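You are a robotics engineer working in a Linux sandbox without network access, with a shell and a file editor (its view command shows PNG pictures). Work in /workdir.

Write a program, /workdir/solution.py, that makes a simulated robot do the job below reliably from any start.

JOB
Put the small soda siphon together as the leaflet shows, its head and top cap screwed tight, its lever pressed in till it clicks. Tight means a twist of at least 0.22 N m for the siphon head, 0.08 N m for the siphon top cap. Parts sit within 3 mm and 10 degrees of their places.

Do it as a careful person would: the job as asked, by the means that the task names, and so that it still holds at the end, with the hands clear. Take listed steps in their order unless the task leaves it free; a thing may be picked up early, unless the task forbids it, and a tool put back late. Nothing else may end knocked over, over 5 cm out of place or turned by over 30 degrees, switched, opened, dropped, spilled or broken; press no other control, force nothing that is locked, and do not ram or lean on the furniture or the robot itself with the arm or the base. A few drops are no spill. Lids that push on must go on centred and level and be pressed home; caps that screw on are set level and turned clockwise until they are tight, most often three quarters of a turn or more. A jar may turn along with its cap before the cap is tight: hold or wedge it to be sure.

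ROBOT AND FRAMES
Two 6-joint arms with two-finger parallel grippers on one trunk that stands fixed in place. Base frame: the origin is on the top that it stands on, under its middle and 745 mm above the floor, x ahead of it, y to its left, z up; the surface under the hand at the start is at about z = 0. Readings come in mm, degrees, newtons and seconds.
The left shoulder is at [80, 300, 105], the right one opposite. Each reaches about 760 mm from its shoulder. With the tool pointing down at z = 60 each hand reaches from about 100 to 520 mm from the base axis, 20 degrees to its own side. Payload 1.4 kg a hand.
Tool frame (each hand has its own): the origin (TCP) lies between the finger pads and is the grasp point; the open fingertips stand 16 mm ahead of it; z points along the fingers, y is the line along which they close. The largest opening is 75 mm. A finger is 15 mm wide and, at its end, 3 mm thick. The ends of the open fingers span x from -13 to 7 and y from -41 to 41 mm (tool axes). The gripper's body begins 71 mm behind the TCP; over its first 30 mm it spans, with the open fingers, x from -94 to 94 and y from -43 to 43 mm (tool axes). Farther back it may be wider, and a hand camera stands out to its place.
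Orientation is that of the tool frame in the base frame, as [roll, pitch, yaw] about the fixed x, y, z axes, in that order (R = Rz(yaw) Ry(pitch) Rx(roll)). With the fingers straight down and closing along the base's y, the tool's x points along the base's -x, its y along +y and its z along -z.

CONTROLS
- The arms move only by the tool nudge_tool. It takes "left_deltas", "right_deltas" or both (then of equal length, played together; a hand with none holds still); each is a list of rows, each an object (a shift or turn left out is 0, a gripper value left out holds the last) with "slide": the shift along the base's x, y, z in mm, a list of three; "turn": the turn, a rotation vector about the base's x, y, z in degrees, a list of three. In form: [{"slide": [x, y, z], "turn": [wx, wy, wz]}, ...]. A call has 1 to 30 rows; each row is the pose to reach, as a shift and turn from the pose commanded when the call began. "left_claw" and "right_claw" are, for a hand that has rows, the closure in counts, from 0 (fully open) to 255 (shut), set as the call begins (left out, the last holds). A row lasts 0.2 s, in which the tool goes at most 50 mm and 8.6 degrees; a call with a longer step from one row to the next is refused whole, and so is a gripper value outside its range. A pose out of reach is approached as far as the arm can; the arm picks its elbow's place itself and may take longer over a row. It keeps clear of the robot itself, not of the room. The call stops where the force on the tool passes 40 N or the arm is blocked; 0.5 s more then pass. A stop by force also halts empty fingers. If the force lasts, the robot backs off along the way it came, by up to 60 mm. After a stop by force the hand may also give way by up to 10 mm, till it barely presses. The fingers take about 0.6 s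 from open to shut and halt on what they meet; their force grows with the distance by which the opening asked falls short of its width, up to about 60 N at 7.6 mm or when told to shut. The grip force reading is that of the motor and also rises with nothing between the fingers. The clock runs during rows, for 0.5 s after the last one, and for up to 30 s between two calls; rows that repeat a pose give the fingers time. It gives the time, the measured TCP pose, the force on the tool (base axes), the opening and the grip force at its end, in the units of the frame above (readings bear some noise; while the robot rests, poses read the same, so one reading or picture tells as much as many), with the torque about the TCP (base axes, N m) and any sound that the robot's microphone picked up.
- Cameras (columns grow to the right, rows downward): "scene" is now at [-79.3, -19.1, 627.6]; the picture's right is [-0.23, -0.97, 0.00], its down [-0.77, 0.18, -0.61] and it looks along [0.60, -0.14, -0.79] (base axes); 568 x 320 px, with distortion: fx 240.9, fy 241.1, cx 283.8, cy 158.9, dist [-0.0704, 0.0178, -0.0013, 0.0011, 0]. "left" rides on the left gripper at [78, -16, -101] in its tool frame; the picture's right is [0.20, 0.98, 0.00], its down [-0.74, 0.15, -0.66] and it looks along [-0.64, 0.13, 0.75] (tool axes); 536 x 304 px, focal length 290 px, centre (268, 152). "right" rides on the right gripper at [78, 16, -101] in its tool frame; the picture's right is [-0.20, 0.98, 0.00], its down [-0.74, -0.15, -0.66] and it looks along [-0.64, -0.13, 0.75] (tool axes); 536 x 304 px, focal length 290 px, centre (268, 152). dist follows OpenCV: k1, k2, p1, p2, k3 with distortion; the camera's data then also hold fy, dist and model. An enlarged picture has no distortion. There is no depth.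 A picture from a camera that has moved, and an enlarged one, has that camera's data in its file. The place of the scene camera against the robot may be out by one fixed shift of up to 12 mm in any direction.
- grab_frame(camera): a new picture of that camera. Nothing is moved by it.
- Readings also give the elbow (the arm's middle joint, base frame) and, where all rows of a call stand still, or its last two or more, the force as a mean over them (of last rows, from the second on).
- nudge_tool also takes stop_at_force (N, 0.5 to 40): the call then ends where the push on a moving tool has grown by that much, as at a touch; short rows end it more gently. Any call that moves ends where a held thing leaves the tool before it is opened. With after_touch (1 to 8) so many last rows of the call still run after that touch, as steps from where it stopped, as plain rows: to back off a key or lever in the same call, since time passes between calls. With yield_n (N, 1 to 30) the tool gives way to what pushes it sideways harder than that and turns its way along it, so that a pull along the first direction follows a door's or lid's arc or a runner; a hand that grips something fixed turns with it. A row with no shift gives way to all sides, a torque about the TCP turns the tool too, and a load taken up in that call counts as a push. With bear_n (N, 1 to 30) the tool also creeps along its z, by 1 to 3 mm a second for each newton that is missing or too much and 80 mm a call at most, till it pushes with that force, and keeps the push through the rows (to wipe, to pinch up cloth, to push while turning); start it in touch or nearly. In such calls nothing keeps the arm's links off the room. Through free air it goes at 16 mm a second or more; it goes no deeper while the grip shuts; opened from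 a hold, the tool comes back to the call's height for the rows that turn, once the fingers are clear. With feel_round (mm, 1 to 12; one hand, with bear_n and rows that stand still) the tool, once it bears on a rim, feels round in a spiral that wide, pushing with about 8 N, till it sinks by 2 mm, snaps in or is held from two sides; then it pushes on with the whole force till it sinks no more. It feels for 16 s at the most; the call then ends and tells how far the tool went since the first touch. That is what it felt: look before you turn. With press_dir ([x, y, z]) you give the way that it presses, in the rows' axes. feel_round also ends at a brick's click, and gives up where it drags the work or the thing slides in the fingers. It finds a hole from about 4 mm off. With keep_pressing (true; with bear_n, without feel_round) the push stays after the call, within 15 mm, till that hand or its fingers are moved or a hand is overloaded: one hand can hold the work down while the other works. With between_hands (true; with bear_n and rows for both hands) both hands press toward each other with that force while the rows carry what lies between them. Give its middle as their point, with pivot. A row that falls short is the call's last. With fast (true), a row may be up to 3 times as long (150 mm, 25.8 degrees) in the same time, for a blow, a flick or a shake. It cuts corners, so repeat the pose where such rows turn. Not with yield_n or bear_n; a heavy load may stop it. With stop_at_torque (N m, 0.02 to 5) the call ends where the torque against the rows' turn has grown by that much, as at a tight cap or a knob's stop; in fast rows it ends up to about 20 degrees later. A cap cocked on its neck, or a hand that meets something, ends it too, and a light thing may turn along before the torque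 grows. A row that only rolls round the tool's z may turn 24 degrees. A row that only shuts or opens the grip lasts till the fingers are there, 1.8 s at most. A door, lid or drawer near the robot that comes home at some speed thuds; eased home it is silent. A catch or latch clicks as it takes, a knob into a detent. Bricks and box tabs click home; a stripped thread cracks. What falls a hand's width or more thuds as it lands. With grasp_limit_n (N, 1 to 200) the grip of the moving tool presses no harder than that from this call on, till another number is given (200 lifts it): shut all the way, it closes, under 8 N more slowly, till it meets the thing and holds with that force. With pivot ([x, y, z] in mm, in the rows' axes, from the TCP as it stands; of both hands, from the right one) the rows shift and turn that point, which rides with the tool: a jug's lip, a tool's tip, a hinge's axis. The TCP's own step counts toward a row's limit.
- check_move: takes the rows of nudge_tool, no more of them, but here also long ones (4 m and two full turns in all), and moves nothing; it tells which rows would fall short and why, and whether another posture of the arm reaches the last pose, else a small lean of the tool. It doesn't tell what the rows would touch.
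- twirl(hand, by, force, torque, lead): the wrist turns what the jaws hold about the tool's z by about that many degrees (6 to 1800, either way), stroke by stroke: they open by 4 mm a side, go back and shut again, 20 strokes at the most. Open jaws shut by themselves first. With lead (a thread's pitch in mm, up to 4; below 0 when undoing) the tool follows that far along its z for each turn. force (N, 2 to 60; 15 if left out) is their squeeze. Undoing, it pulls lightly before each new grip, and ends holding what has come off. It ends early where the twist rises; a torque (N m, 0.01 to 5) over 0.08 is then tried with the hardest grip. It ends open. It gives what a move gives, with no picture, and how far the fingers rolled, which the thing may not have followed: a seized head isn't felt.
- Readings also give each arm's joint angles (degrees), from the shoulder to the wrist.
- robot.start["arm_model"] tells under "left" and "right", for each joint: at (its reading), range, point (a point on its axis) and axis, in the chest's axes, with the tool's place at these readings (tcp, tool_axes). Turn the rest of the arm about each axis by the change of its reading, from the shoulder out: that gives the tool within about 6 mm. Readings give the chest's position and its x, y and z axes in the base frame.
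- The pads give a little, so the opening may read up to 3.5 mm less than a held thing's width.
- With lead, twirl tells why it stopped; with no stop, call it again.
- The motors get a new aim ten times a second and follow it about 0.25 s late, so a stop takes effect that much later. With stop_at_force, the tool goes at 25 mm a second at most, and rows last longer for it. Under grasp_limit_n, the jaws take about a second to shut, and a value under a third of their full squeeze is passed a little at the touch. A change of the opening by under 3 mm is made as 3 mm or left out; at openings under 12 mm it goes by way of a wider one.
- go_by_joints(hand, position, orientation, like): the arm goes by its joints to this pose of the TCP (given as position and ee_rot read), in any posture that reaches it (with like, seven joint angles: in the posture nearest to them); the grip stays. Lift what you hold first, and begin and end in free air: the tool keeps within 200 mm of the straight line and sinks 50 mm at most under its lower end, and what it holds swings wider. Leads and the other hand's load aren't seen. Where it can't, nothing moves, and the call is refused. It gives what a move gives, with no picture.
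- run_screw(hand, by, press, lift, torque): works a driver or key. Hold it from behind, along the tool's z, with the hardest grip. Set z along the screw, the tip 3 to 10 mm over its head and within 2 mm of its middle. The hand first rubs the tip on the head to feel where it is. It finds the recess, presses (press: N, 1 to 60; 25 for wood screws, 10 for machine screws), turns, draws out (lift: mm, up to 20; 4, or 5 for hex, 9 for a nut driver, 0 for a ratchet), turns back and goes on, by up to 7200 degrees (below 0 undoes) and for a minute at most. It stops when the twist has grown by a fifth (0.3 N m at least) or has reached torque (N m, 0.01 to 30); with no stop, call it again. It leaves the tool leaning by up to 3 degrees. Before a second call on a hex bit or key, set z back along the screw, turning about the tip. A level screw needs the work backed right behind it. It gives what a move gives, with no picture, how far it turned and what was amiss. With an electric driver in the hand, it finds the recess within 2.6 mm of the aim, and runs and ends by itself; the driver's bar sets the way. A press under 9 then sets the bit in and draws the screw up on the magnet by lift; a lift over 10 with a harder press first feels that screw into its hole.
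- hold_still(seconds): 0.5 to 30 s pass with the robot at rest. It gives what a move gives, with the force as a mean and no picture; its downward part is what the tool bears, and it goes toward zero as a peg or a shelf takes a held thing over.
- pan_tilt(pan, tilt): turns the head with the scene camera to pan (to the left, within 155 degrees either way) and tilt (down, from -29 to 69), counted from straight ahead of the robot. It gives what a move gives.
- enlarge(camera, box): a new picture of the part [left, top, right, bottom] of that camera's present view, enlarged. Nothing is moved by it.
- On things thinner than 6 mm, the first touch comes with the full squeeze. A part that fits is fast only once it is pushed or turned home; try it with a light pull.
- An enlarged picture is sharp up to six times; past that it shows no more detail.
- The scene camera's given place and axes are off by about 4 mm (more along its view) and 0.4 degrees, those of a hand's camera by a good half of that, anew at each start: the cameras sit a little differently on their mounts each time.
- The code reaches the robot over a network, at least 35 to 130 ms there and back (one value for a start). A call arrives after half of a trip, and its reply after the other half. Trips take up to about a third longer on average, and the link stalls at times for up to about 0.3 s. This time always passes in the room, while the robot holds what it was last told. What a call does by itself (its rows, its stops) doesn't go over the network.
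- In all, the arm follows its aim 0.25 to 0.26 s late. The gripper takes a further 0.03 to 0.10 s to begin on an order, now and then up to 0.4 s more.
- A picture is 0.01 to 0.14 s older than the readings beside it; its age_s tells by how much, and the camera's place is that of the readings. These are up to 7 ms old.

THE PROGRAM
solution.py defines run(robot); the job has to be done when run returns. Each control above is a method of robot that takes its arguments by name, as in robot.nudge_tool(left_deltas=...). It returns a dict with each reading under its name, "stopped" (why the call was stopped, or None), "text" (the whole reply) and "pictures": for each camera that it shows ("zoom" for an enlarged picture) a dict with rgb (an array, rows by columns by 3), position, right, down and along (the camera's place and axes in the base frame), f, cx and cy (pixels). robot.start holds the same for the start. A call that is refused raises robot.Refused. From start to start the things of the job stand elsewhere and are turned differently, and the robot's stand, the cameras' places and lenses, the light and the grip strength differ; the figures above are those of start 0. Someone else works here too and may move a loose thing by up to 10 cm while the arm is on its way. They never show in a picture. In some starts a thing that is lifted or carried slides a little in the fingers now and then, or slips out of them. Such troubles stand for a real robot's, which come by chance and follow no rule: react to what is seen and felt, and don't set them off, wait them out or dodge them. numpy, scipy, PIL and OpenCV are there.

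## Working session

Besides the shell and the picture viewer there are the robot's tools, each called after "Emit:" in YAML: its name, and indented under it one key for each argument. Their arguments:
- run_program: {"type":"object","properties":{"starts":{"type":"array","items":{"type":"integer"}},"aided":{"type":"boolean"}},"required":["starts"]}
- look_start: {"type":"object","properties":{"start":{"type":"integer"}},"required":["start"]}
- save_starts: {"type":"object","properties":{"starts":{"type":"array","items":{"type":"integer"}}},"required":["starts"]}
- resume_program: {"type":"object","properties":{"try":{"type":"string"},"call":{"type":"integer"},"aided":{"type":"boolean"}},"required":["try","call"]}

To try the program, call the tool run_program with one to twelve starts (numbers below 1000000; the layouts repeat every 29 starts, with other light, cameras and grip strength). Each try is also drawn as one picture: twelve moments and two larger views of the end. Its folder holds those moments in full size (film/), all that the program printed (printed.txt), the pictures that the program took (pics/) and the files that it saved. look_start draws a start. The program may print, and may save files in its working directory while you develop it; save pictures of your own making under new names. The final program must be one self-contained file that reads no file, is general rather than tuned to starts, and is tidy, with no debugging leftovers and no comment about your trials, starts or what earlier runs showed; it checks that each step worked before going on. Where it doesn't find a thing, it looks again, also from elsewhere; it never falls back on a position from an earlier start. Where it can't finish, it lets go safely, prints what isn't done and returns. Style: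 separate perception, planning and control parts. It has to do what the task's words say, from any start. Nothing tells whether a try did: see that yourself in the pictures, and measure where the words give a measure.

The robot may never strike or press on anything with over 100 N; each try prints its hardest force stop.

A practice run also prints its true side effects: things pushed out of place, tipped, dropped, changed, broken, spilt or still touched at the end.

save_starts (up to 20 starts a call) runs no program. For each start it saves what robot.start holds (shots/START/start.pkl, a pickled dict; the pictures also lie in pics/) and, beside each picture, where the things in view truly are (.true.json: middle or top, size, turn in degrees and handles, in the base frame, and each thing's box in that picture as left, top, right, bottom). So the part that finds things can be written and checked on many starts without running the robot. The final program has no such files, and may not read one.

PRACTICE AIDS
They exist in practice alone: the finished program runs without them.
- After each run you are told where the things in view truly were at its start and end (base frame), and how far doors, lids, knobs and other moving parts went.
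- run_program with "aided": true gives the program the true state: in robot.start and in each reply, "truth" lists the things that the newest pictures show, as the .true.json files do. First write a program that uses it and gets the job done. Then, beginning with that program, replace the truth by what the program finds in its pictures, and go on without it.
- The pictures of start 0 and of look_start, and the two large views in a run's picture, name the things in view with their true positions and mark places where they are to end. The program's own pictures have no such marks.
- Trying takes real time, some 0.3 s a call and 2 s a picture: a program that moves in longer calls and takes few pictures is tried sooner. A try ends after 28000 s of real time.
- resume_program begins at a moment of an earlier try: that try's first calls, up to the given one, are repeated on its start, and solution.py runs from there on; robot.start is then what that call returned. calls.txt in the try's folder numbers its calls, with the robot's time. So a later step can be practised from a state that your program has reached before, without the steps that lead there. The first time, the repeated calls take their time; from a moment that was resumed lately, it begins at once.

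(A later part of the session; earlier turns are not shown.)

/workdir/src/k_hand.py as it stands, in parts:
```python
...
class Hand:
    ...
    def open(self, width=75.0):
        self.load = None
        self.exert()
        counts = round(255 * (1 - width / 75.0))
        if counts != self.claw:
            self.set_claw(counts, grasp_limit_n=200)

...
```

View /workdir/runs/086_start147/film.png

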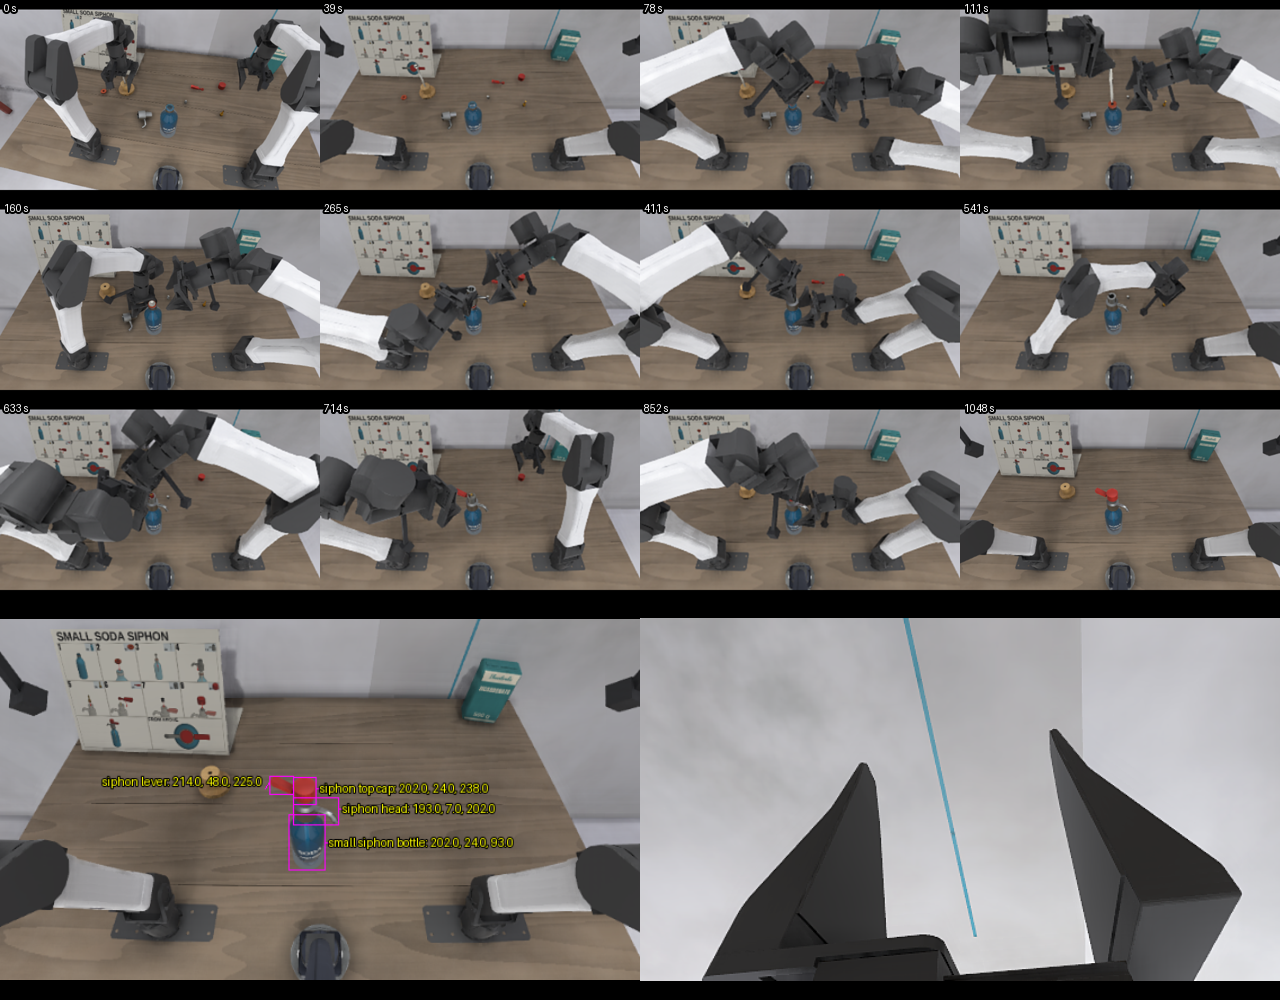

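```bash
cd /workdir && for s in 147 149; do echo == $s; cat runs/086_start$s/printed.txt; grep -n -i "sound\|thud\|snap\|crack" runs/086_start$s/calls.txt | head; done; ls runs/086_start147; cat tw.py | head -40
```

```text
== 147
Trouble: the left hand was stopped: stopped in row 6 (left hand): the held thing left the tool; the commanded pose is now the measured one
The siphon is put together.
== 149
Trouble: the right hand was stopped: stopped in row 4 (right hand): the held thing left the tool; the commanded pose is now the measured one
The siphon is put together.
calls.txt
film
film.png
pics
printed.txt
solution.py
import glob,re,numpy as np,sys
np.set_printoptions(precision=2,suppress=True,linewidth=220)
part=sys.argv[1]
for f in sorted(glob.glob('runs/08[0-9]*/out.txt')):
    L=[l for l in open(f) if l.startswith('stroke '+part) and '[]' not in l]
    rows=[]
    for l in L:
        m=re.match(r'stroke \w+ h ([\d.]+) turn (-?\d+) \[([^\]]*)\]',l)
        if not m: continue
        v=np.array(m.group(3).split(),float).reshape(-1,4)
        rows.append((float(m.group(1)),v[:,0].mean(),v[:,0].max(),len(v)))
    if rows: print(f.split('/')[1][:12].ljust(12),' '.join(f'{int(round(100*r[1])):2d}'+('*' if r[2]>(0.19 if part=='cap' else 0.25) else ' ') for r in rows[:30]))
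```

```bash
cd /workdir && for s in 147 149; do echo == $s; grep -n -i "left the tool" runs/086_start$s/calls.txt | cut -c1-300; done; sed -n 1,5p runs/086_start147/calls.txt | cut -c1-250; ls runs/086_start147/film; ls runs/086_start147/pics | wc -l; cat mont.py; cat tr.py
```

```text
== 147
== 149
1 2.5 s nudge_tool
2 2.5 s grab_frame
3 5.7 s nudge_tool
4 5.8 s grab_frame
5 8.7 s nudge_tool
00_0s.png
01_39s.png
02_78s.png
03_111s.png
04_160s.png
05_265s.png
06_411s.png
07_541s.png
08_633s.png
09_714s.png
10_852s.png
11_1048s.png
282
import sys, cv2, numpy as np
def mont(files, out, cols=2, scale=1.0, label=True):
    ims=[cv2.imread(f) if isinstance(f,str) else f for f in files]
    h=max(i.shape[0] for i in ims); w=max(i.shape[1] for i in ims)
    rows=(len(ims)+cols-1)//cols
    M=np.zeros((rows*h,cols*w,3),np.uint8)
    for k,i in enumerate(ims):
        r,c=divmod(k,cols); M[r*h:r*h+i.shape[0],c*w:c*w+i.shape[1]]=i
        if label and isinstance(files[k],str):
            cv2.putText(M,'/'.join(files[k].split('/')[-3:]).replace('pics/',''),(c*w+3,r*h+12),cv2.FONT_HERSHEY_SIMPLEX,0.4,(0,255,255),1)
    if scale!=1: M=cv2.resize(M,None,fx=scale,fy=scale,interpolation=cv2.INTER_CUBIC if scale>1 else cv2.INTER_AREA)
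    cv2.imwrite(out,M)
if __name__=='__main__':
    mont(sys.argv[4:],sys.argv[1],int(sys.argv[2]),float(sys.argv[3]))
import sys,glob
from mont import mont
run=sorted(glob.glob('/workdir/runs/*'))[-1] if sys.argv[1]=='-' else sorted(glob.glob(f'/workdir/runs/{sys.argv[1]}*'))[0]
ns=[]
for a in sys.argv[4:]:
    if '-' in a: x,y=a.split('-'); ns+=range(int(x),int(y)+1)
    else: ns.append(int(a))
fs=[f for n in ns for f in glob.glob(f'{run}/tr/{n:03d}.jpg')]
mont(fs,'/workdir/tmp/a.png',int(sys.argv[2]),float(sys.argv[3]),label=False)
```

```bash
cd /workdir && python3 - <<'E'
from PIL import Image
ims=[]
for s in range(147,159):
    im=Image.open(f'runs/086_start{s}/film.png').convert('RGB')
    w,h=im.size
    ims.append(im.crop((0,618,640,980)).resize((480,272)))
M=Image.new('RGB',(480*3,272*4))
for i,im in enumerate(ims): M.paste(im,((i%3)*480,(i//3)*272))
M.save('tmp/ends.png')
E
```

```text
(no output)
```

View /workdir/tmp/ends.png

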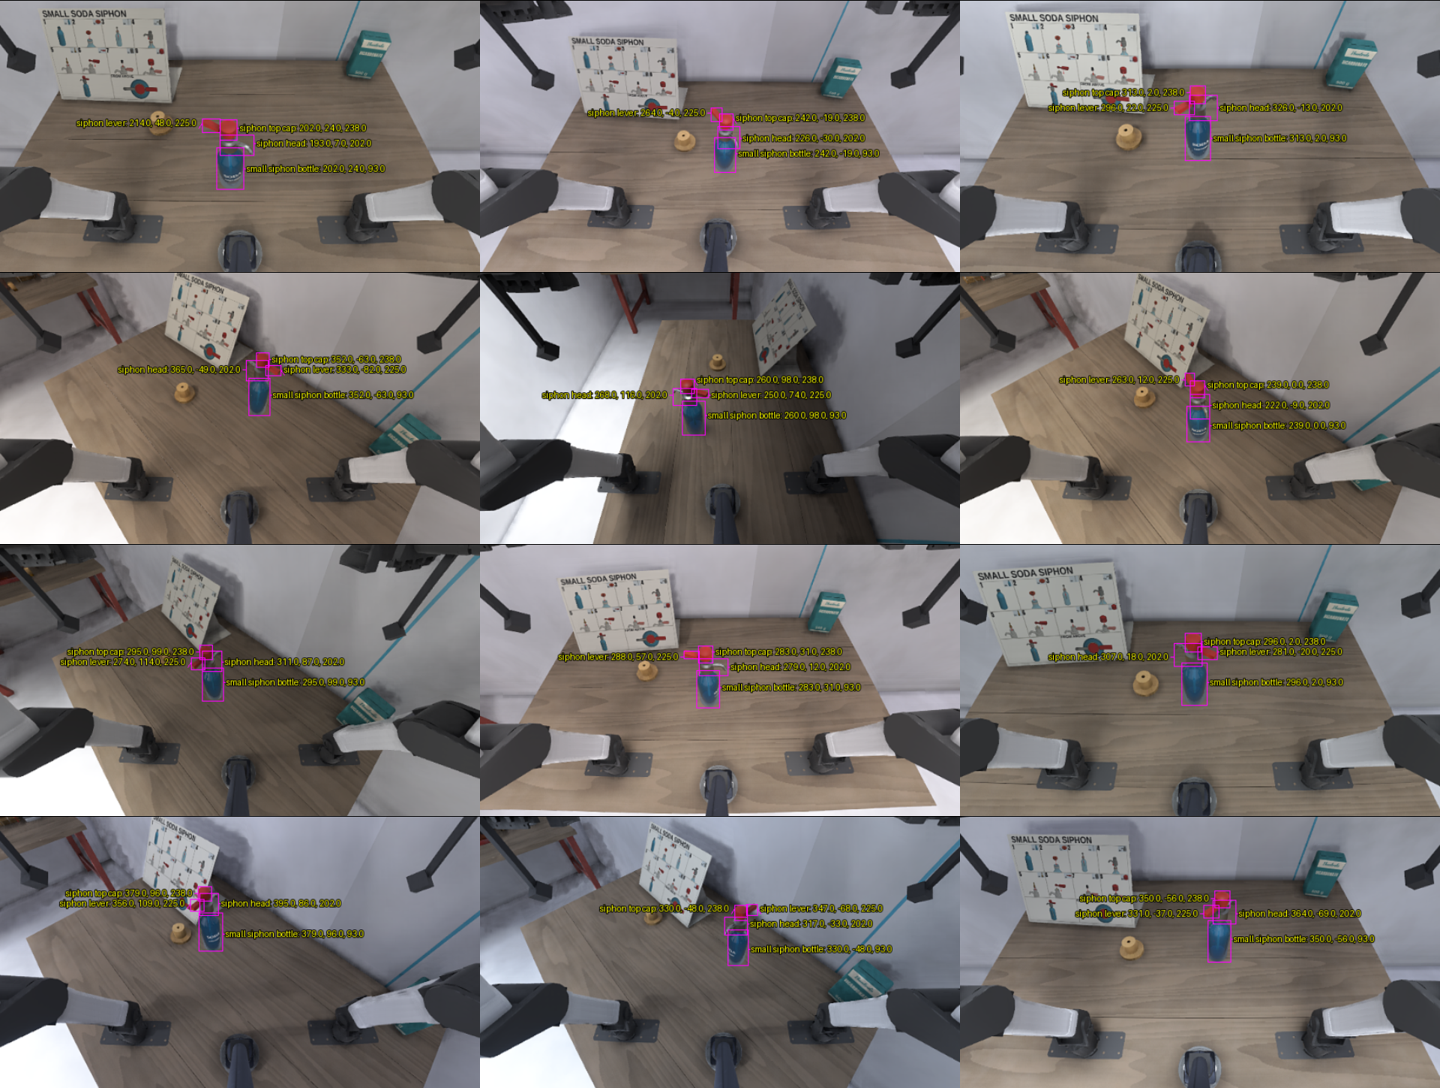

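```bash
cd /workdir && cp solution.py bak/final_086.py && cmp solution.py runs/086_start147/solution.py && echo same; grep -n -i -E "trial|earlier run|start [0-9]|debug|TODO|XXX|imwrite|pickle|\.save\(|np\.load|import os|import sys|tuned|practice" solution.py | head -20; grep -n "print(" solution.py; sed -n 1,45p solution.py; grep -n -E "^# [=-]{3,}|^# [A-Z]{4,}" solution.py
```

```text
same
1478:        body, stand, trials = thing.body, self.world.things['stand'], []
1481:            kinds, trials = [body.unusual], [[[stand.T @ body.usual[0]]]] if stand.T is not None else []
1487:        trials += [[self.guesses(view, body, pixel, rests) for rests in kinds] for pixel in pixels]
1489:        for guesses in trials:
3035:                print(f'Trouble: {trouble}')
3041:            print('Not done: ' + '; '.join(step.title for step in self.steps))
3043:            print('The siphon is put together.')
"""Puts the small soda siphon together: seal, tube, head (screwed tight), plunger, lever (pressed till it clicks),
spring and top cap (screwed tight).

Perception fits the parts' shapes to the edges in the pictures, and learns the arms' errors from them.
Planning chooses grasps, lookouts and paths that keep clear of all that is known.
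Control moves the hands by those plans. The job checks each step, and tries it again where it went wrong.
"""
import collections
import contextlib
import copy
import functools
import itertools
import math

import cv2
import numpy as np
from scipy import ndimage
from scipy.spatial.transform import Rotation

# =====================================================================================
# Geometry: poses are 4 x 4 matrices, lengths are millimetres, angles are degrees
# =====================================================================================

SIDES = ('left', 'right')
EX, EY, EZ = np.eye(3)


def other(side):
    return 'right' if side == 'left' else 'left'


def unit(v):
    v = np.asarray(v, float)
    return v / max(np.linalg.norm(v), 1e-12)


def norm(v):
    return float(np.linalg.norm(v))


def wrap(angle):
    return (angle + 180.0) % 360.0 - 180.0


def cross(a, b):
20:# =====================================================================================
22:# =====================================================================================
136:# =====================================================================================
138:# =====================================================================================
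212:# =====================================================================================
214:# =====================================================================================
405:# =====================================================================================
407:# =====================================================================================
574:# =====================================================================================
576:# =====================================================================================
856:# =====================================================================================
858:# =====================================================================================
972:# =====================================================================================
974:# =====================================================================================
1142:# =====================================================================================
1144:# =====================================================================================
1381:# =====================================================================================
1383:# =====================================================================================
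1560:# =====================================================================================
1562:# =====================================================================================
1768:# =====================================================================================
1770:# =====================================================================================
2211:# =====================================================================================
2213:# =====================================================================================
2464:# =====================================================================================
2466:# =====================================================================================
2744:# =====================================================================================
2746:# =====================================================================================
2996:# =====================================================================================
2998:# =====================================================================================
```

Emit:
run_program:
  starts: [159,160,161,162,163,164,165,166,167,168,169,170]

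```text
start 159: the program ran to its end; ended at 1154 s after 751 calls; force stops 0; side effects: none; picture: runs/087_start159/film.png
truly, at the start (base frame, mm): small siphon bottle middle [417.0, 292.0, 93.0], turned -160.0 degrees; neck seal middle [333.0, 125.0, 6.0], turned -100.0 degrees; dip tube middle [493.0, 188.0, 100.0], turned -133.0 degrees; valve plunger middle [181.0, 175.0, 19.0], turned 179.0 degrees; siphon head middle [214.0, 116.0, 13.0], turned -120.0 degrees; siphon lever middle [238.0, -293.0, 7.0], turned -36.0 degrees; siphon top cap middle [267.0, 14.0, 14.0], turned 83.0 degrees; tube stand middle [492.0, 188.0, 25.0], turned -133.0 degrees; bicarbonate box middle [131.0, -513.0, 85.0], turned -145.0 degrees; siphon leaflet middle [717.0, 110.0, 133.0], turned -134.0 degrees
truly, at the end (base frame, mm): small siphon bottle middle [365.0, -19.0, 93.0], turned 63.0 degrees; siphon head middle [352.0, -33.0, 202.0], turned 46.0 degrees; siphon lever middle [383.0, 1.0, 225.0], turned 47.0 degrees; siphon top cap middle [365.0, -19.0, 238.0], turned 124.0 degrees
The siphon is put together.

start 160: the program ran to its end; ended at 1122 s after 753 calls; force stops 0; side effects: none; picture: runs/087_start160/film.png
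truly, at the start (base frame, mm): small siphon bottle middle [478.0, -17.0, 93.0], turned -20.0 degrees; neck seal middle [219.0, 100.0, 6.0], turned -179.0 degrees; dip tube middle [407.0, 160.0, 100.0], turned -113.0 degrees; valve plunger middle [174.0, -135.0, 19.0], turned 61.0 degrees; valve spring middle [324.0, -139.0, 8.0], turned 79.0 degrees; siphon head middle [132.0, 83.0, 15.0], turned 166.0 degrees; siphon lever middle [349.0, -91.0, 7.0], turned 28.0 degrees; siphon top cap middle [517.0, -291.0, 14.0], turned -64.0 degrees; tube stand middle [407.0, 160.0, 25.0], turned -113.0 degrees; siphon leaflet middle [599.0, 345.0, 133.0], turned -90.0 degrees; bicarbonate box middle [655.0, -570.0, 85.0], turned -100.0 degrees
truly, at the end (base frame, mm): small siphon bottle middle [319.0, 16.0, 93.0], turned -95.0 degrees; siphon head middle [311.0, -2.0, 202.0], turned 66.0 degrees; siphon lever middle [329.0, 40.0, 225.0], turned 66.0 degrees; siphon top cap middle [319.0, 16.0, 238.0], turned 0.0 degrees
The siphon is put together.

start 161: the program ran to its end; ended at 1220 s after 851 calls; force stops 0; side effects: none; picture: runs/087_start161/film.png
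truly, at the start (base frame, mm): small siphon bottle middle [323.0, 197.0, 93.0], turned -128.0 degrees; neck seal middle [272.0, 43.0, 6.0], turned 24.0 degrees; dip tube middle [498.0, 232.0, 100.0], turned -124.0 degrees; valve plunger middle [134.0, -66.0, 19.0], turned -100.0 degrees; valve spring middle [205.0, -34.0, 8.0], turned -68.0 degrees; siphon head middle [387.0, 112.0, 13.0], turned -23.0 degrees; siphon lever middle [330.0, -3.0, 7.0], turned -93.0 degrees; siphon top cap middle [175.0, 212.0, 14.0], turned -61.0 degrees; tube stand middle [498.0, 231.0, 25.0], turned -124.0 degrees; bicarbonate box middle [202.0, -442.0, 85.0], turned -145.0 degrees; siphon leaflet middle [757.0, 158.0, 133.0], turned -138.0 degrees
truly, at the end (base frame, mm): small siphon bottle middle [437.0, -91.0, 93.0], turned 15.0 degrees; dip tube middle [437.0, -91.0, 113.0], turned -6.0 degrees; siphon head middle [453.0, -80.0, 202.0], turned -147.0 degrees; siphon lever middle [414.0, -105.0, 225.0], turned -147.0 degrees; siphon top cap middle [437.0, -91.0, 238.0], turned -160.0 degrees; bicarbonate box middle [202.0, -442.0, 85.0], turned -145.0 degrees
The siphon is put together.

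start 162: the program ran to its end; ended at 1140 s after 744 calls; force stops 0; side effects: none; picture: runs/087_start162/film.png
truly, at the start (base frame, mm): small siphon bottle middle [227.0, -68.0, 93.0], turned 108.0 degrees; neck seal middle [145.0, 149.0, 6.0], turned 93.0 degrees; dip tube middle [511.0, 277.0, 100.0], turned -117.0 degrees; valve plunger middle [442.0, 171.0, 19.0], turned -73.0 degrees; valve spring middle [417.0, 216.0, 8.0], turned -77.0 degrees; siphon head middle [427.0, 51.0, 13.0], turned -64.0 degrees; siphon lever middle [304.0, -175.0, 7.0], turned 153.0 degrees; siphon top cap middle [69.0, -141.0, 14.0], turned -30.0 degrees; tube stand middle [509.0, 277.0, 25.0], turned -117.0 degrees; bicarbonate box middle [202.0, -442.0, 85.0], turned -145.0 degrees; siphon leaflet middle [772.0, 198.0, 133.0], turned -142.0 degrees
truly, at the end (base frame, mm): small siphon bottle middle [213.0, -66.0, 93.0], turned 6.0 degrees; valve plunger middle [213.0, -66.0, 224.0], turned 137.0 degrees; valve spring middle [214.0, -66.0, 231.0], turned -134.0 degrees; siphon head middle [206.0, -48.0, 202.0], turned -69.0 degrees; siphon lever middle [223.0, -91.0, 225.0], turned -68.0 degrees; siphon top cap middle [213.0, -66.0, 238.0], turned 11.0 degrees; bicarbonate box middle [202.0, -442.0, 85.0], turned -145.0 degrees
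The siphon is put together.

start 163: the program ran to its end; ended at 1169 s after 829 calls; force stops 0; side effects: none; picture: runs/087_start163/film.png
truly, at the start (base frame, mm): small siphon bottle middle [465.0, 88.0, 93.0], turned 34.0 degrees; neck seal middle [588.0, 380.0, 6.0], turned -28.0 degrees; dip tube middle [398.0, 282.0, 100.0], turned -166.0 degrees; valve plunger middle [284.0, 205.0, 19.0], turned 76.0 degrees; siphon head middle [483.0, 372.0, 13.0], turned -150.0 degrees; siphon lever middle [335.0, -14.0, 7.0], turned 155.0 degrees; siphon top cap middle [211.0, -63.0, 14.0], turned -5.0 degrees; tube stand middle [398.0, 282.0, 25.0], turned -166.0 degrees; bicarbonate box middle [237.0, -407.0, 85.0], turned -145.0 degrees; siphon leaflet middle [792.0, 239.0, 133.0], turned -136.0 degrees
truly, at the end (base frame, mm): small siphon bottle middle [404.0, 59.0, 93.0], turned 34.0 degrees; neck seal middle [403.0, 59.0, 184.0], turned -94.0 degrees; siphon head middle [419.0, 46.0, 202.0], turned 141.0 degrees; siphon lever middle [383.0, 75.0, 225.0], turned 141.0 degrees; siphon top cap middle [404.0, 59.0, 238.0], turned 26.0 degrees; bicarbonate box middle [237.0, -407.0, 85.0], turned -145.0 degrees
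The siphon is put together.

start 164: the program ran to its end; ended at 1110 s after 771 calls; force stops 0; side effects: none; picture: runs/087_start164/film.png
truly, at the start (base frame, mm): small siphon bottle middle [412.0, 40.0, 93.0], turned -171.0 degrees; neck seal middle [288.0, 285.0, 6.0], turned -92.0 degrees; dip tube middle [433.0, 312.0, 100.0], turned -159.0 degrees; valve plunger middle [47.0, 129.0, 19.0], turned -36.0 degrees; siphon head middle [538.0, 408.0, 13.0], turned -111.0 degrees; siphon lever middle [255.0, 227.0, 7.0], turned -85.0 degrees; siphon top cap middle [325.0, -51.0, 14.0], turned 160.0 degrees; tube stand middle [434.0, 313.0, 25.0], turned -159.0 degrees; bicarbonate box middle [166.0, -407.0, 85.0], turned -145.0 degrees; siphon leaflet middle [719.0, 250.0, 133.0], turned -133.0 degrees
truly, at the end (base frame, mm): small siphon bottle middle [417.0, 44.0, 93.0], turned 99.0 degrees; valve plunger middle [417.0, 44.0, 224.0], turned -101.0 degrees; valve spring middle [416.0, 43.0, 231.0], turned 176.0 degrees; siphon head middle [400.0, 54.0, 202.0], turned -34.0 degrees; siphon lever middle [439.0, 29.0, 225.0], turned -33.0 degrees; siphon top cap middle [417.0, 44.0, 238.0], turned -172.0 degrees
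The siphon is put together.

start 165: the program ran to its end; ended at 1603 s after 1102 calls; force stops 0; side effects: none; picture: runs/087_start165/film.png
truly, at the start (base frame, mm): small siphon bottle middle [273.0, 159.0, 93.0], turned -41.0 degrees; neck seal middle [410.0, -53.0, 6.0], turned 22.0 degrees; dip tube middle [402.0, 305.0, 100.0], turned -102.0 degrees; valve plunger middle [270.0, -241.0, 19.0], turned 26.0 degrees; valve spring middle [464.0, 130.0, 8.0], turned 53.0 degrees; siphon head middle [404.0, 56.0, 13.0], turned 100.0 degrees; siphon lever middle [431.0, -164.0, 7.0], turned -79.0 degrees; siphon top cap middle [482.0, -80.0, 14.0], turned 104.0 degrees; tube stand middle [403.0, 306.0, 25.0], turned -102.0 degrees; siphon leaflet middle [572.0, 466.0, 133.0], turned -89.0 degrees; bicarbonate box middle [655.0, -470.0, 85.0], turned -100.0 degrees
truly, at the end (base frame, mm): small siphon bottle middle [276.0, -26.0, 93.0], turned -54.0 degrees; neck seal middle [276.0, -26.0, 185.0], turned 24.0 degrees; dip tube middle [402.0, 305.0, 100.0], turned -102.0 degrees; valve plunger middle [270.0, -241.0, 19.0], turned 26.0 degrees; valve spring middle [464.0, 130.0, 8.0], turned 53.0 degrees; siphon head middle [404.0, 56.0, 13.0], turned 100.0 degrees; siphon lever middle [431.0, -164.0, 7.0], turned -79.0 degrees; siphon top cap middle [482.0, -80.0, 14.0], turned 104.0 degrees
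Trouble: the tube is not where it was
Trouble: the tube cannot be found
Trouble: the tube cannot be found
Trouble: the tube cannot be found
Trouble: the tube cannot be found
Trouble: the tube cannot be found
Trouble: the tube cannot be found
Trouble: the tube cannot be found
Trouble: there is no way to grip the tube
Trouble: there is no way to grip the tube
Trouble: the tube cannot be found
Trouble: the tube cannot be found
Not done: put the tube in place; put the head in place; screw the head tight; put the plunger in place; put the lever in place; put the spring in place; put the cap in place; screw the cap tight; take the hands clear

start 166: the program ran to its end; ended at 1103 s after 734 calls; force stops 0; side effects: none; picture: runs/087_start166/film.png
truly, at the start (base frame, mm): small siphon bottle middle [324.0, 60.0, 93.0], turned -26.0 degrees; neck seal middle [468.0, 97.0, 6.0], turned -73.0 degrees; dip tube middle [360.0, 367.0, 100.0], turned -112.0 degrees; valve plunger middle [333.0, 138.0, 19.0], turned -95.0 degrees; siphon head middle [186.0, 458.0, 13.0], turned -55.0 degrees; siphon lever middle [353.0, -161.0, 7.0], turned 124.0 degrees; siphon top cap middle [358.0, 208.0, 14.0], turned 174.0 degrees; tube stand middle [360.0, 367.0, 25.0], turned -112.0 degrees; siphon leaflet middle [595.0, 441.0, 133.0], turned -99.0 degrees; bicarbonate box middle [655.0, -370.0, 85.0], turned -100.0 degrees
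truly, at the end (base frame, mm): small siphon bottle middle [325.0, 59.0, 93.0], turned -36.0 degrees; siphon head middle [340.0, 47.0, 202.0], turned 142.0 degrees; siphon lever middle [304.0, 75.0, 225.0], turned 142.0 degrees; siphon top cap middle [325.0, 59.0, 238.0], turned 155.0 degrees
The siphon is put together.

start 167: the program ran to its end; ended at 961 s after 675 calls; force stops 0; side effects: none; picture: runs/087_start167/film.png
truly, at the start (base frame, mm): small siphon bottle middle [258.0, 44.0, 93.0], turned 41.0 degrees; neck seal middle [586.0, 244.0, 6.0], turned -163.0 degrees; dip tube middle [422.0, 163.0, 100.0], turned -140.0 degrees; valve plunger middle [335.0, 111.0, 19.0], turned -24.0 degrees; siphon head middle [328.0, 276.0, 13.0], turned 138.0 degrees; siphon lever middle [114.0, 9.0, 7.0], turned 72.0 degrees; siphon top cap middle [208.0, 164.0, 14.0], turned 69.0 degrees; tube stand middle [422.0, 163.0, 25.0], turned -140.0 degrees; bicarbonate box middle [166.0, -477.0, 85.0], turned -145.0 degrees; siphon leaflet middle [811.0, 195.0, 133.0], turned -134.0 degrees
truly, at the end (base frame, mm): small siphon bottle middle [264.0, 45.0, 93.0], turned 34.0 degrees; neck seal middle [264.0, 46.0, 184.0], turned 155.0 degrees; siphon head middle [248.0, 33.0, 202.0], turned 37.0 degrees; siphon lever middle [285.0, 61.0, 225.0], turned 37.0 degrees; siphon top cap middle [264.0, 45.0, 238.0], turned 66.0 degrees
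The siphon is put together.

start 168: the program ran to its end; ended at 1167 s after 800 calls; force stops 0; side effects: none; picture: runs/087_start168/film.png
truly, at the start (base frame, mm): small siphon bottle middle [200.0, 196.0, 93.0], turned -138.0 degrees; neck seal middle [261.0, 348.0, 6.0], turned 164.0 degrees; dip tube middle [207.0, 557.0, 100.0], turned -56.0 degrees; valve plunger middle [-14.0, 274.0, 19.0], turned 176.0 degrees; siphon head middle [-39.0, 611.0, 13.0], turned -57.0 degrees; siphon lever middle [243.0, 39.0, 7.0], turned -21.0 degrees; siphon top cap middle [365.0, 68.0, 14.0], turned -12.0 degrees; bicarbonate box middle [504.0, -221.0, 85.0], turned -99.0 degrees; siphon leaflet middle [424.0, 621.0, 133.0], turned -87.0 degrees; tube stand middle [207.0, 557.0, 25.0], turned -56.0 degrees
truly, at the end (base frame, mm): small siphon bottle middle [293.0, -44.0, 93.0], turned -175.0 degrees; dip tube middle [293.0, -44.0, 113.0], turned -169.0 degrees; valve spring middle [293.0, -46.0, 231.0], turned -100.0 degrees; siphon head middle [275.0, -53.0, 202.0], turned 26.0 degrees; siphon lever middle [316.0, -32.0, 225.0], turned 27.0 degrees; siphon top cap middle [293.0, -44.0, 238.0], turned -31.0 degrees
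The siphon is put together.

start 169: the program ran to its end; ended at 1027 s after 732 calls; force stops 0; side effects: none; picture: runs/087_start169/film.png
truly, at the start (base frame, mm): small siphon bottle middle [344.0, -41.0, 93.0], turned -79.0 degrees; neck seal middle [243.0, 87.0, 6.0], turned 143.0 degrees; dip tube middle [455.0, -111.0, 100.0], turned -173.0 degrees; valve plunger middle [384.0, -121.0, 19.0], turned -107.0 degrees; siphon head middle [422.0, 65.0, 13.0], turned 79.0 degrees; siphon lever middle [277.0, 32.0, 7.0], turned -167.0 degrees; siphon top cap middle [148.0, -111.0, 14.0], turned 95.0 degrees; tube stand middle [455.0, -111.0, 25.0], turned -173.0 degrees; siphon leaflet middle [743.0, -301.0, 133.0], turned -180.0 degrees
truly, at the end (base frame, mm): small siphon bottle middle [330.0, -51.0, 93.0], turned 100.0 degrees; siphon head middle [342.0, -36.0, 202.0], turned -126.0 degrees; siphon lever middle [314.0, -73.0, 225.0], turned -126.0 degrees; siphon top cap middle [330.0, -51.0, 238.0], turned 143.0 degrees
The siphon is put together.

start 170: the program ran to its end; ended at 1227 s after 867 calls; force stops 0; side effects: none; picture: runs/087_start170/film.png
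truly, at the start (base frame, mm): small siphon bottle middle [409.0, 18.0, 93.0], turned -104.0 degrees; neck seal middle [350.0, -102.0, 6.0], turned -158.0 degrees; dip tube middle [301.0, 168.0, 100.0], turned -77.0 degrees; valve plunger middle [173.0, -74.0, 19.0], turned -165.0 degrees; valve spring middle [413.0, -191.0, 8.0], turned -129.0 degrees; siphon head middle [376.0, 323.0, 13.0], turned 71.0 degrees; siphon lever middle [236.0, -154.0, 7.0], turned 15.0 degrees; siphon top cap middle [553.0, -313.0, 14.0], turned 151.0 degrees; tube stand middle [301.0, 168.0, 25.0], turned -77.0 degrees; siphon leaflet middle [616.0, 265.0, 133.0], turned -91.0 degrees; bicarbonate box middle [655.0, -570.0, 85.0], turned -100.0 degrees
truly, at the end (base frame, mm): small siphon bottle middle [314.0, -28.0, 93.0], turned -98.0 degrees; siphon head middle [300.0, -42.0, 202.0], turned 46.0 degrees; siphon lever middle [332.0, -9.0, 225.0], turned 46.0 degrees; siphon top cap middle [314.0, -28.0, 238.0], turned -170.0 degrees
The siphon is put together.
```

View /workdir/runs/087_start165/film.png

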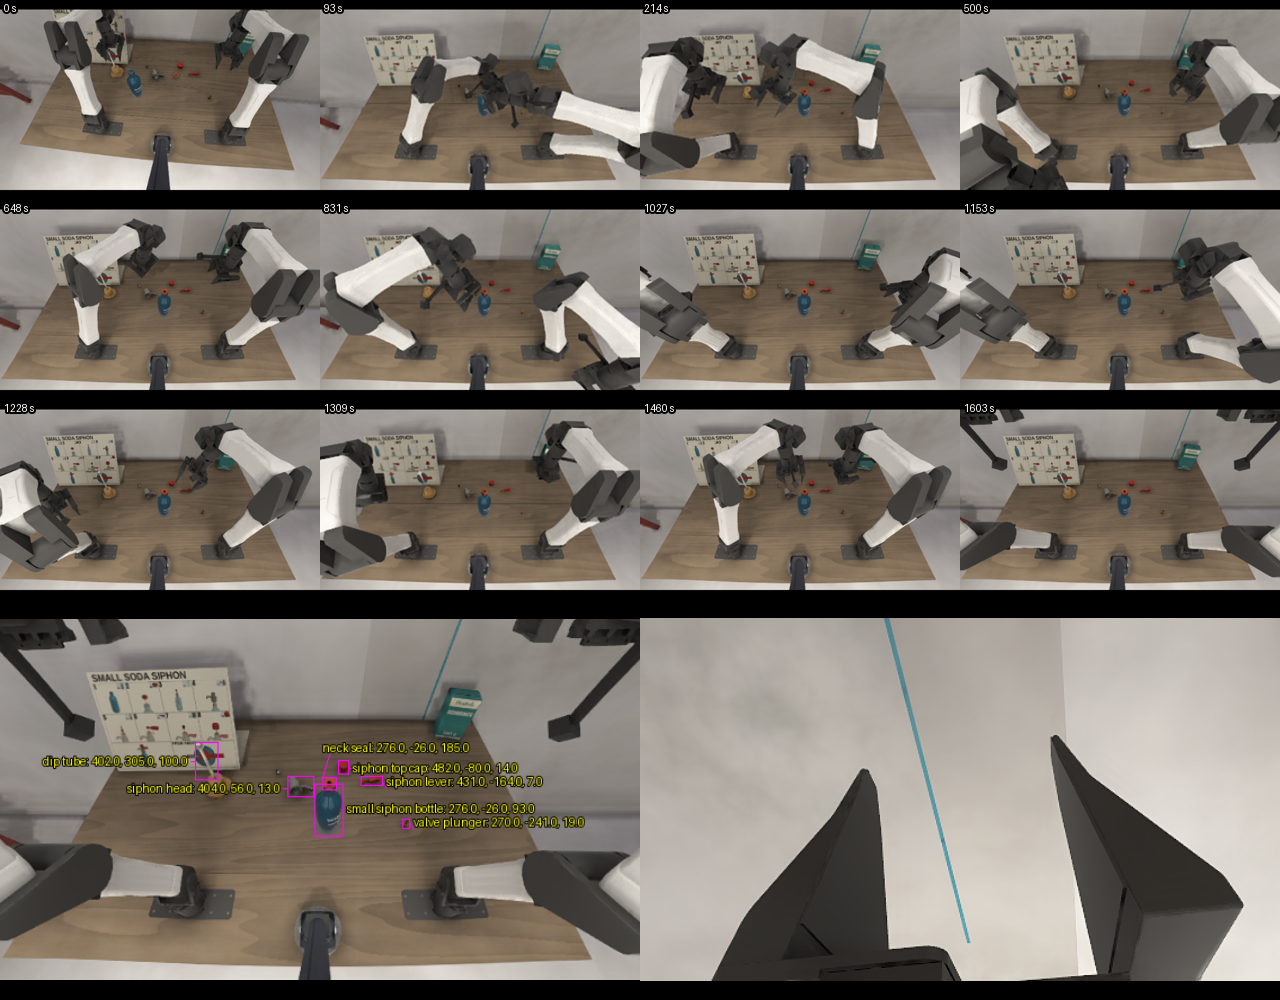

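```bash
cd /workdir && ls src; wc -l src/*; sed -n 1381,1560p solution.py
```

```text
a_geom.py
b_shapes.py
c_parts.py
d_vision.py
e_calib.py
f_scene.py
f_sight.py
f_survey.py
g_collide.py
h_plan.py
k_hand.py
m_moves.py
n_siphon.py
p_job.py
x_dev.py
   209 src/a_geom.py
   193 src/b_shapes.py
   169 src/c_parts.py
   283 src/d_vision.py
   116 src/e_calib.py
   170 src/f_scene.py
   248 src/f_sight.py
   181 src/f_survey.py
   208 src/g_collide.py
   443 src/h_plan.py
   253 src/k_hand.py
   286 src/m_moves.py
   259 src/n_siphon.py
   325 src/p_job.py
    87 src/x_dev.py
  3430 total
# =====================================================================================
# Perception: searching the table for things
# =====================================================================================

BASE_PLATES = [(x, side * y, 0, 16) for side in (-1, 1) for x in (28, 60, 92) for y in range(210, 400, 22)]
ROBOT_BALLS = np.array(BASE_PLATES + [(0, 0, z, 52) for z in (0, 40)] + [(-z / 8, 0, z, 32) for z in range(60, 420, 30)]
                       + [(*base[:2], z, 52) for base in ARM_BASE.values() for z in (20, 60, 100)], float)


def likeness(tints, tint):
    """Which tints, taken against the table's, are of a thing's kind."""
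    along, across = (tints @ axis / (tint @ tint) for axis in (tint, np.array([-tint[1], tint[0]])))
    return (along > 0.5) & (along < 2.2) & (np.abs(across) < 0.14 * along + 0.04 / norm(tint))


class Survey:
    """Finds things by their colour, and makes sure of them by their shape."""

    def __init__(self, eyes):
        self.eyes, self.world, self.ground = eyes, eyes.world, eyes.world.ground

    def against_table(self, view):
        """A view's tints, less those of the bare table round about."""
        tints, points = view.tints(0.6 if view.dist is not None else 1.0), self.ground.points[self.ground.bare]
        points = points[view.holds(view.project(points)) & ((points - view.eye) @ view.frame[:3, 2] > 50)]
        if len(points) < 20:
            return tints * 0
        tints = tints - np.median(view.sample(tints, points[::1 + len(points) // 5000]), 0)
        bare = (np.linalg.norm(tints, axis=2) < 0.11).astype(np.float32)
        weight = cv2.blur(bare, (61, 61)) + 0.02
        return tints - cv2.blur(tints * bare[..., None], (61, 61)) / weight[..., None]

    def in_the_way(self, thing):
        """The balls of the robot and of the other things."""
        others = [self.world.balls_of(one) for one in self.world.loose() if one is not thing]
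        return np.vstack([ROBOT_BALLS] + [hand.arm_balls() for hand in self.eyes.hands.values()] + others)

    def spots(self, view, thing):
        """The pixels at the middles of the patches that could be a thing, the likeliest first."""
        body, tints = thing.body, self.against_table(view)
        mask = likeness(tints, body.tint)
        if not body.vivid:
            mask &= ~view.shadow(self.in_the_way(thing), 5.0)
            mask &= ~ndimage.binary_dilation(np.linalg.norm(tints, axis=2) > 0.5, iterations=2)
        else:
            for one in self.world.loose():
                if one is not thing and one.body.tint @ body.tint > 0:
                    mask &= ~view.shadow(self.world.balls_of(one), 2.0)
        mask = cv2.morphologyEx(mask.astype(np.uint8), cv2.MORPH_CLOSE, disc(1))
        _, _, stats, middles = cv2.connectedComponentsWithStats(mask)
        found = []
        for pixels, middle in zip(stats[1:, cv2.CC_STAT_AREA], middles[1:]):
            point = view.on_level(middle, min(body.centre[2], body.area / 100))
            share = pixels / view.scale(point) ** 2 / body.area
            near = min(norm((point - base)[:2]) for base in ARM_BASE.values()) < 720
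            if near and pixels >= 3 and 0.2 < share < 3.5 and self.ground.lookup(self.ground.inset, point) > 4:
                found.append((abs(math.log(share)), middle))
        return [middle for _, middle in sorted(found, key=lambda spot: spot[0])[:4]]

    def examine(self, camera, thing, usual, unusual=()):
        """Fit a thing near any of some guessed poses, in an enlarged view. Gives a merit by edges and colour, too."""
        body, reach = thing.body, 8 + thing.body.radius / 5
        shape = (self.world.siphon_shape() if thing is self.world.bottle else body.shape).around(body.centre)
        corners = [corners_of(moved_balls(T, self.world.own_balls(thing))) for T in [*usual, *unusual]]
        view = self.eyes.picture(camera, np.vstack(corners), reach)
        view.covers = [(Balls(self.in_the_way(thing)), np.eye(4))]
        K = stiffness(reach, 1.5, 15, rise=1.0)
        fits = [locate([view], shape, guesses, reach, K, tries=min(8, 2 * len(guesses)))
                for guesses in (usual, unusual) if guesses]
        fit = fits[-1] if fits[-1].score > fits[0].score + 0.06 else fits[0]
        merit = fit.score * min(1.0, fit.count / 20) * self.plausibility(view, thing, fit.T)
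        return merit, fit.T

    def plausibility(self, view, thing, T):
        """How far a fit can be believed: it has the thing's colour, table round it if low, and has not misled yet."""
        body, tints, others = thing.body, self.against_table(view), self.in_the_way(thing)
        balls = moved_balls(T, body.balls)
        inner = balls[~Balls(others).hides(balls[:, :3], view.eye), :3]
        patches = cv2.dilate(likeness(tints, body.tint).astype(np.float32), disc(math.ceil(view.scale(T[:3, 3]))))
        coloured = view.sample(patches, inner).mean() if len(inner) else 0.0
        ring = view.shadow(balls, 12.0) & ~view.shadow(balls, 4.0) & ~view.shadow(others, 3.0)
        bare = np.mean(np.linalg.norm(tints[ring], axis=1) < 0.11) if ring.any() and balls[:, 2].max() < 30 else 1.0
        misled = sum(norm(apply(T, body.centre) - decoy) < 30 + body.radius / 2 for decoy in thing.decoys)
        return min(1.0, 0.3 + coloured) * min(1.0, 0.3 + bare ** 2) * 0.6 ** misled

    @staticmethod
    def guesses(view, body, pixel, rests):
        found = []
        for rest in rests:
            centre = view.on_level(pixel, apply(rest, body.centre)[2])
            for yaw in (0,) if body.round and abs(rest[2, 2]) > 0.99 else range(0, 360, 15):
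                T = pose(rotation=rot_z(yaw)) @ rest
                found.append(shifted(T, centre - apply(T, body.centre)))
        return found

    def search(self, camera, view, thing):
        """Look for a thing in a view: if it has been found dimly, then only near there. Tells whether it was found."""
        body, stand, trials = thing.body, self.world.things['stand'], []
        kinds = [body.usual, body.unusual] if thing.tumbled else [body.usual]
        if thing.name == 'tube':
            kinds, trials = [body.unusual], [[[stand.T @ body.usual[0]]]] if stand.T is not None else []
        pixels = self.spots(view, thing)
        if thing.T is not None:
            pixels = [pixel for pixel in pixels
                      if norm(view.on_level(pixel, thing.centre[2]) - thing.centre) < 45 + body.radius]
            pixels.append(view.project(thing.centre))
        trials += [[self.guesses(view, body, pixel, rests) for rests in kinds] for pixel in pixels]
        best, needed = (0.0, None), 0.25 if thing.name in ('tube', 'spring') else 0.3
        for guesses in trials:
            best = max(best, self.examine(camera, thing, *guesses), key=lambda result: result[0])
            if best[0] > needed + 0.25:
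                break
        if best[0] > needed:
            self.eyes.note(thing, settled(body, best[1]), camera, view)
            thing.dim = thing is self.world.bottle or bool(body.unusual) and (thing.tumbled or best[0] < needed + 0.22)
        return best[0] > needed

    def find(self, camera, things, closely=False):
        """Search a camera's whole view for some things, and if asked its enlarged parts. Gives those still missing."""
        view = self.eyes.picture(camera)
        things = [thing for thing in things if not self.search(camera, view, thing)]
        for x, y in itertools.product((130, 430), (0, 330, -330)) if closely else ():
            if things:
                view = self.eyes.picture(camera, [(x + 170 * a, y + 180 * b, 0) for a in (-1, 1) for b in (-1, 1)])
                things = [thing for thing in things if not self.search(camera, view, thing)]
        return things

    def vanished(self):
        """The things whose places the scene camera shows to be bare now."""
        view = self.eyes.picture('scene')
        tints, gone = self.against_table(view), []
        for thing in self.world.loose():
            points, screen = apply(thing.T, thing.body.balls[:, :3]), Balls(self.in_the_way(thing) + (0, 0, 0, 8))
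            clear = view.holds(view.project(points)) & ~screen.hides(points, view.eye)
            if thing.name != 'tube' and clear.mean() > 0.6:
                alike = likeness(tints * 1.4, thing.body.tint) | likeness(tints, thing.body.tint)
                near = ndimage.binary_dilation(alike, iterations=2)
                if view.sample(near.astype(np.float32), points[clear]).mean() < 0.4:
                    gone.append(thing)
        return gone


class Coverage:
    """What is left of the chance that a missing thing lies at each point of the table, after the views so far."""

    def __init__(self, survey):
        self.survey, self.eyes, ground = survey, survey.eyes, survey.ground
        points = ground.points[::4, ::4][ground.inset[::4, ::4] > 5] + 8 * EZ
        reach = np.min([np.linalg.norm(points - base, axis=1) for base in ARM_BASE.values()], 0)
        self.points = points[(reach < 700) & (Balls(survey.in_the_way(None)).distance(points) > 0)]
        known = Balls([(0, 0, 0, 0)] + [(*thing.centre, 0) for thing in survey.world.loose()])
        self.chances = 1 / (1 + (known.distance(self.points) / 250) ** 4)

    def _framed(self, name, joints=None):
        """A camera as it stands, or in a posture of its arm, and the points that its picture holds from near enough."""
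        camera = copy.copy(self.eyes.camera(name))
        if joints is not None:
            camera.frame = self.eyes.hands[name].model.true_pose(joints) @ self.eyes.mounts[name]
        rays = camera.eye - self.points
        near = np.linalg.norm(rays, axis=1) < (2 * rays[:, 2] if name == 'scene' else min(520.0, 2 * rays[0, 2]))
        return camera, np.flatnonzero(near & camera.holds(camera.project(self.points), 12))

    def _shown(self, name, joints=None):
        camera, held = self._framed(name, joints)
        arms = [hand.arm_balls(joints if hand.side == name else None) for hand in self.eyes.hands.values()]
        things = [self.eyes.world.balls_of(thing) for thing in self.eyes.world.loose()]
        screen = np.vstack([ROBOT_BALLS] + arms + things) + (0, 0, 0, 10 if name == 'scene' else 2)
        return held[~Balls(screen).hides(self.points[held], camera.eye)]

    def discount(self, name, joints=None):
        self.chances[self._shown(name, joints)] *= 0.15

    def best_view(self, postures):
        """Of some (side, posture), the one from which that hand's camera would show most; None if little is left."""
        likely = sorted(postures, key=lambda posture: -self.chances[self._framed(*posture)[1]].sum())[:150]
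        gains = [self.chances[self._shown(*posture)].sum() for posture in likely]
        return likely[int(np.argmax(gains))] if max(gains, default=0) > 1.5 else None


# =====================================================================================
```

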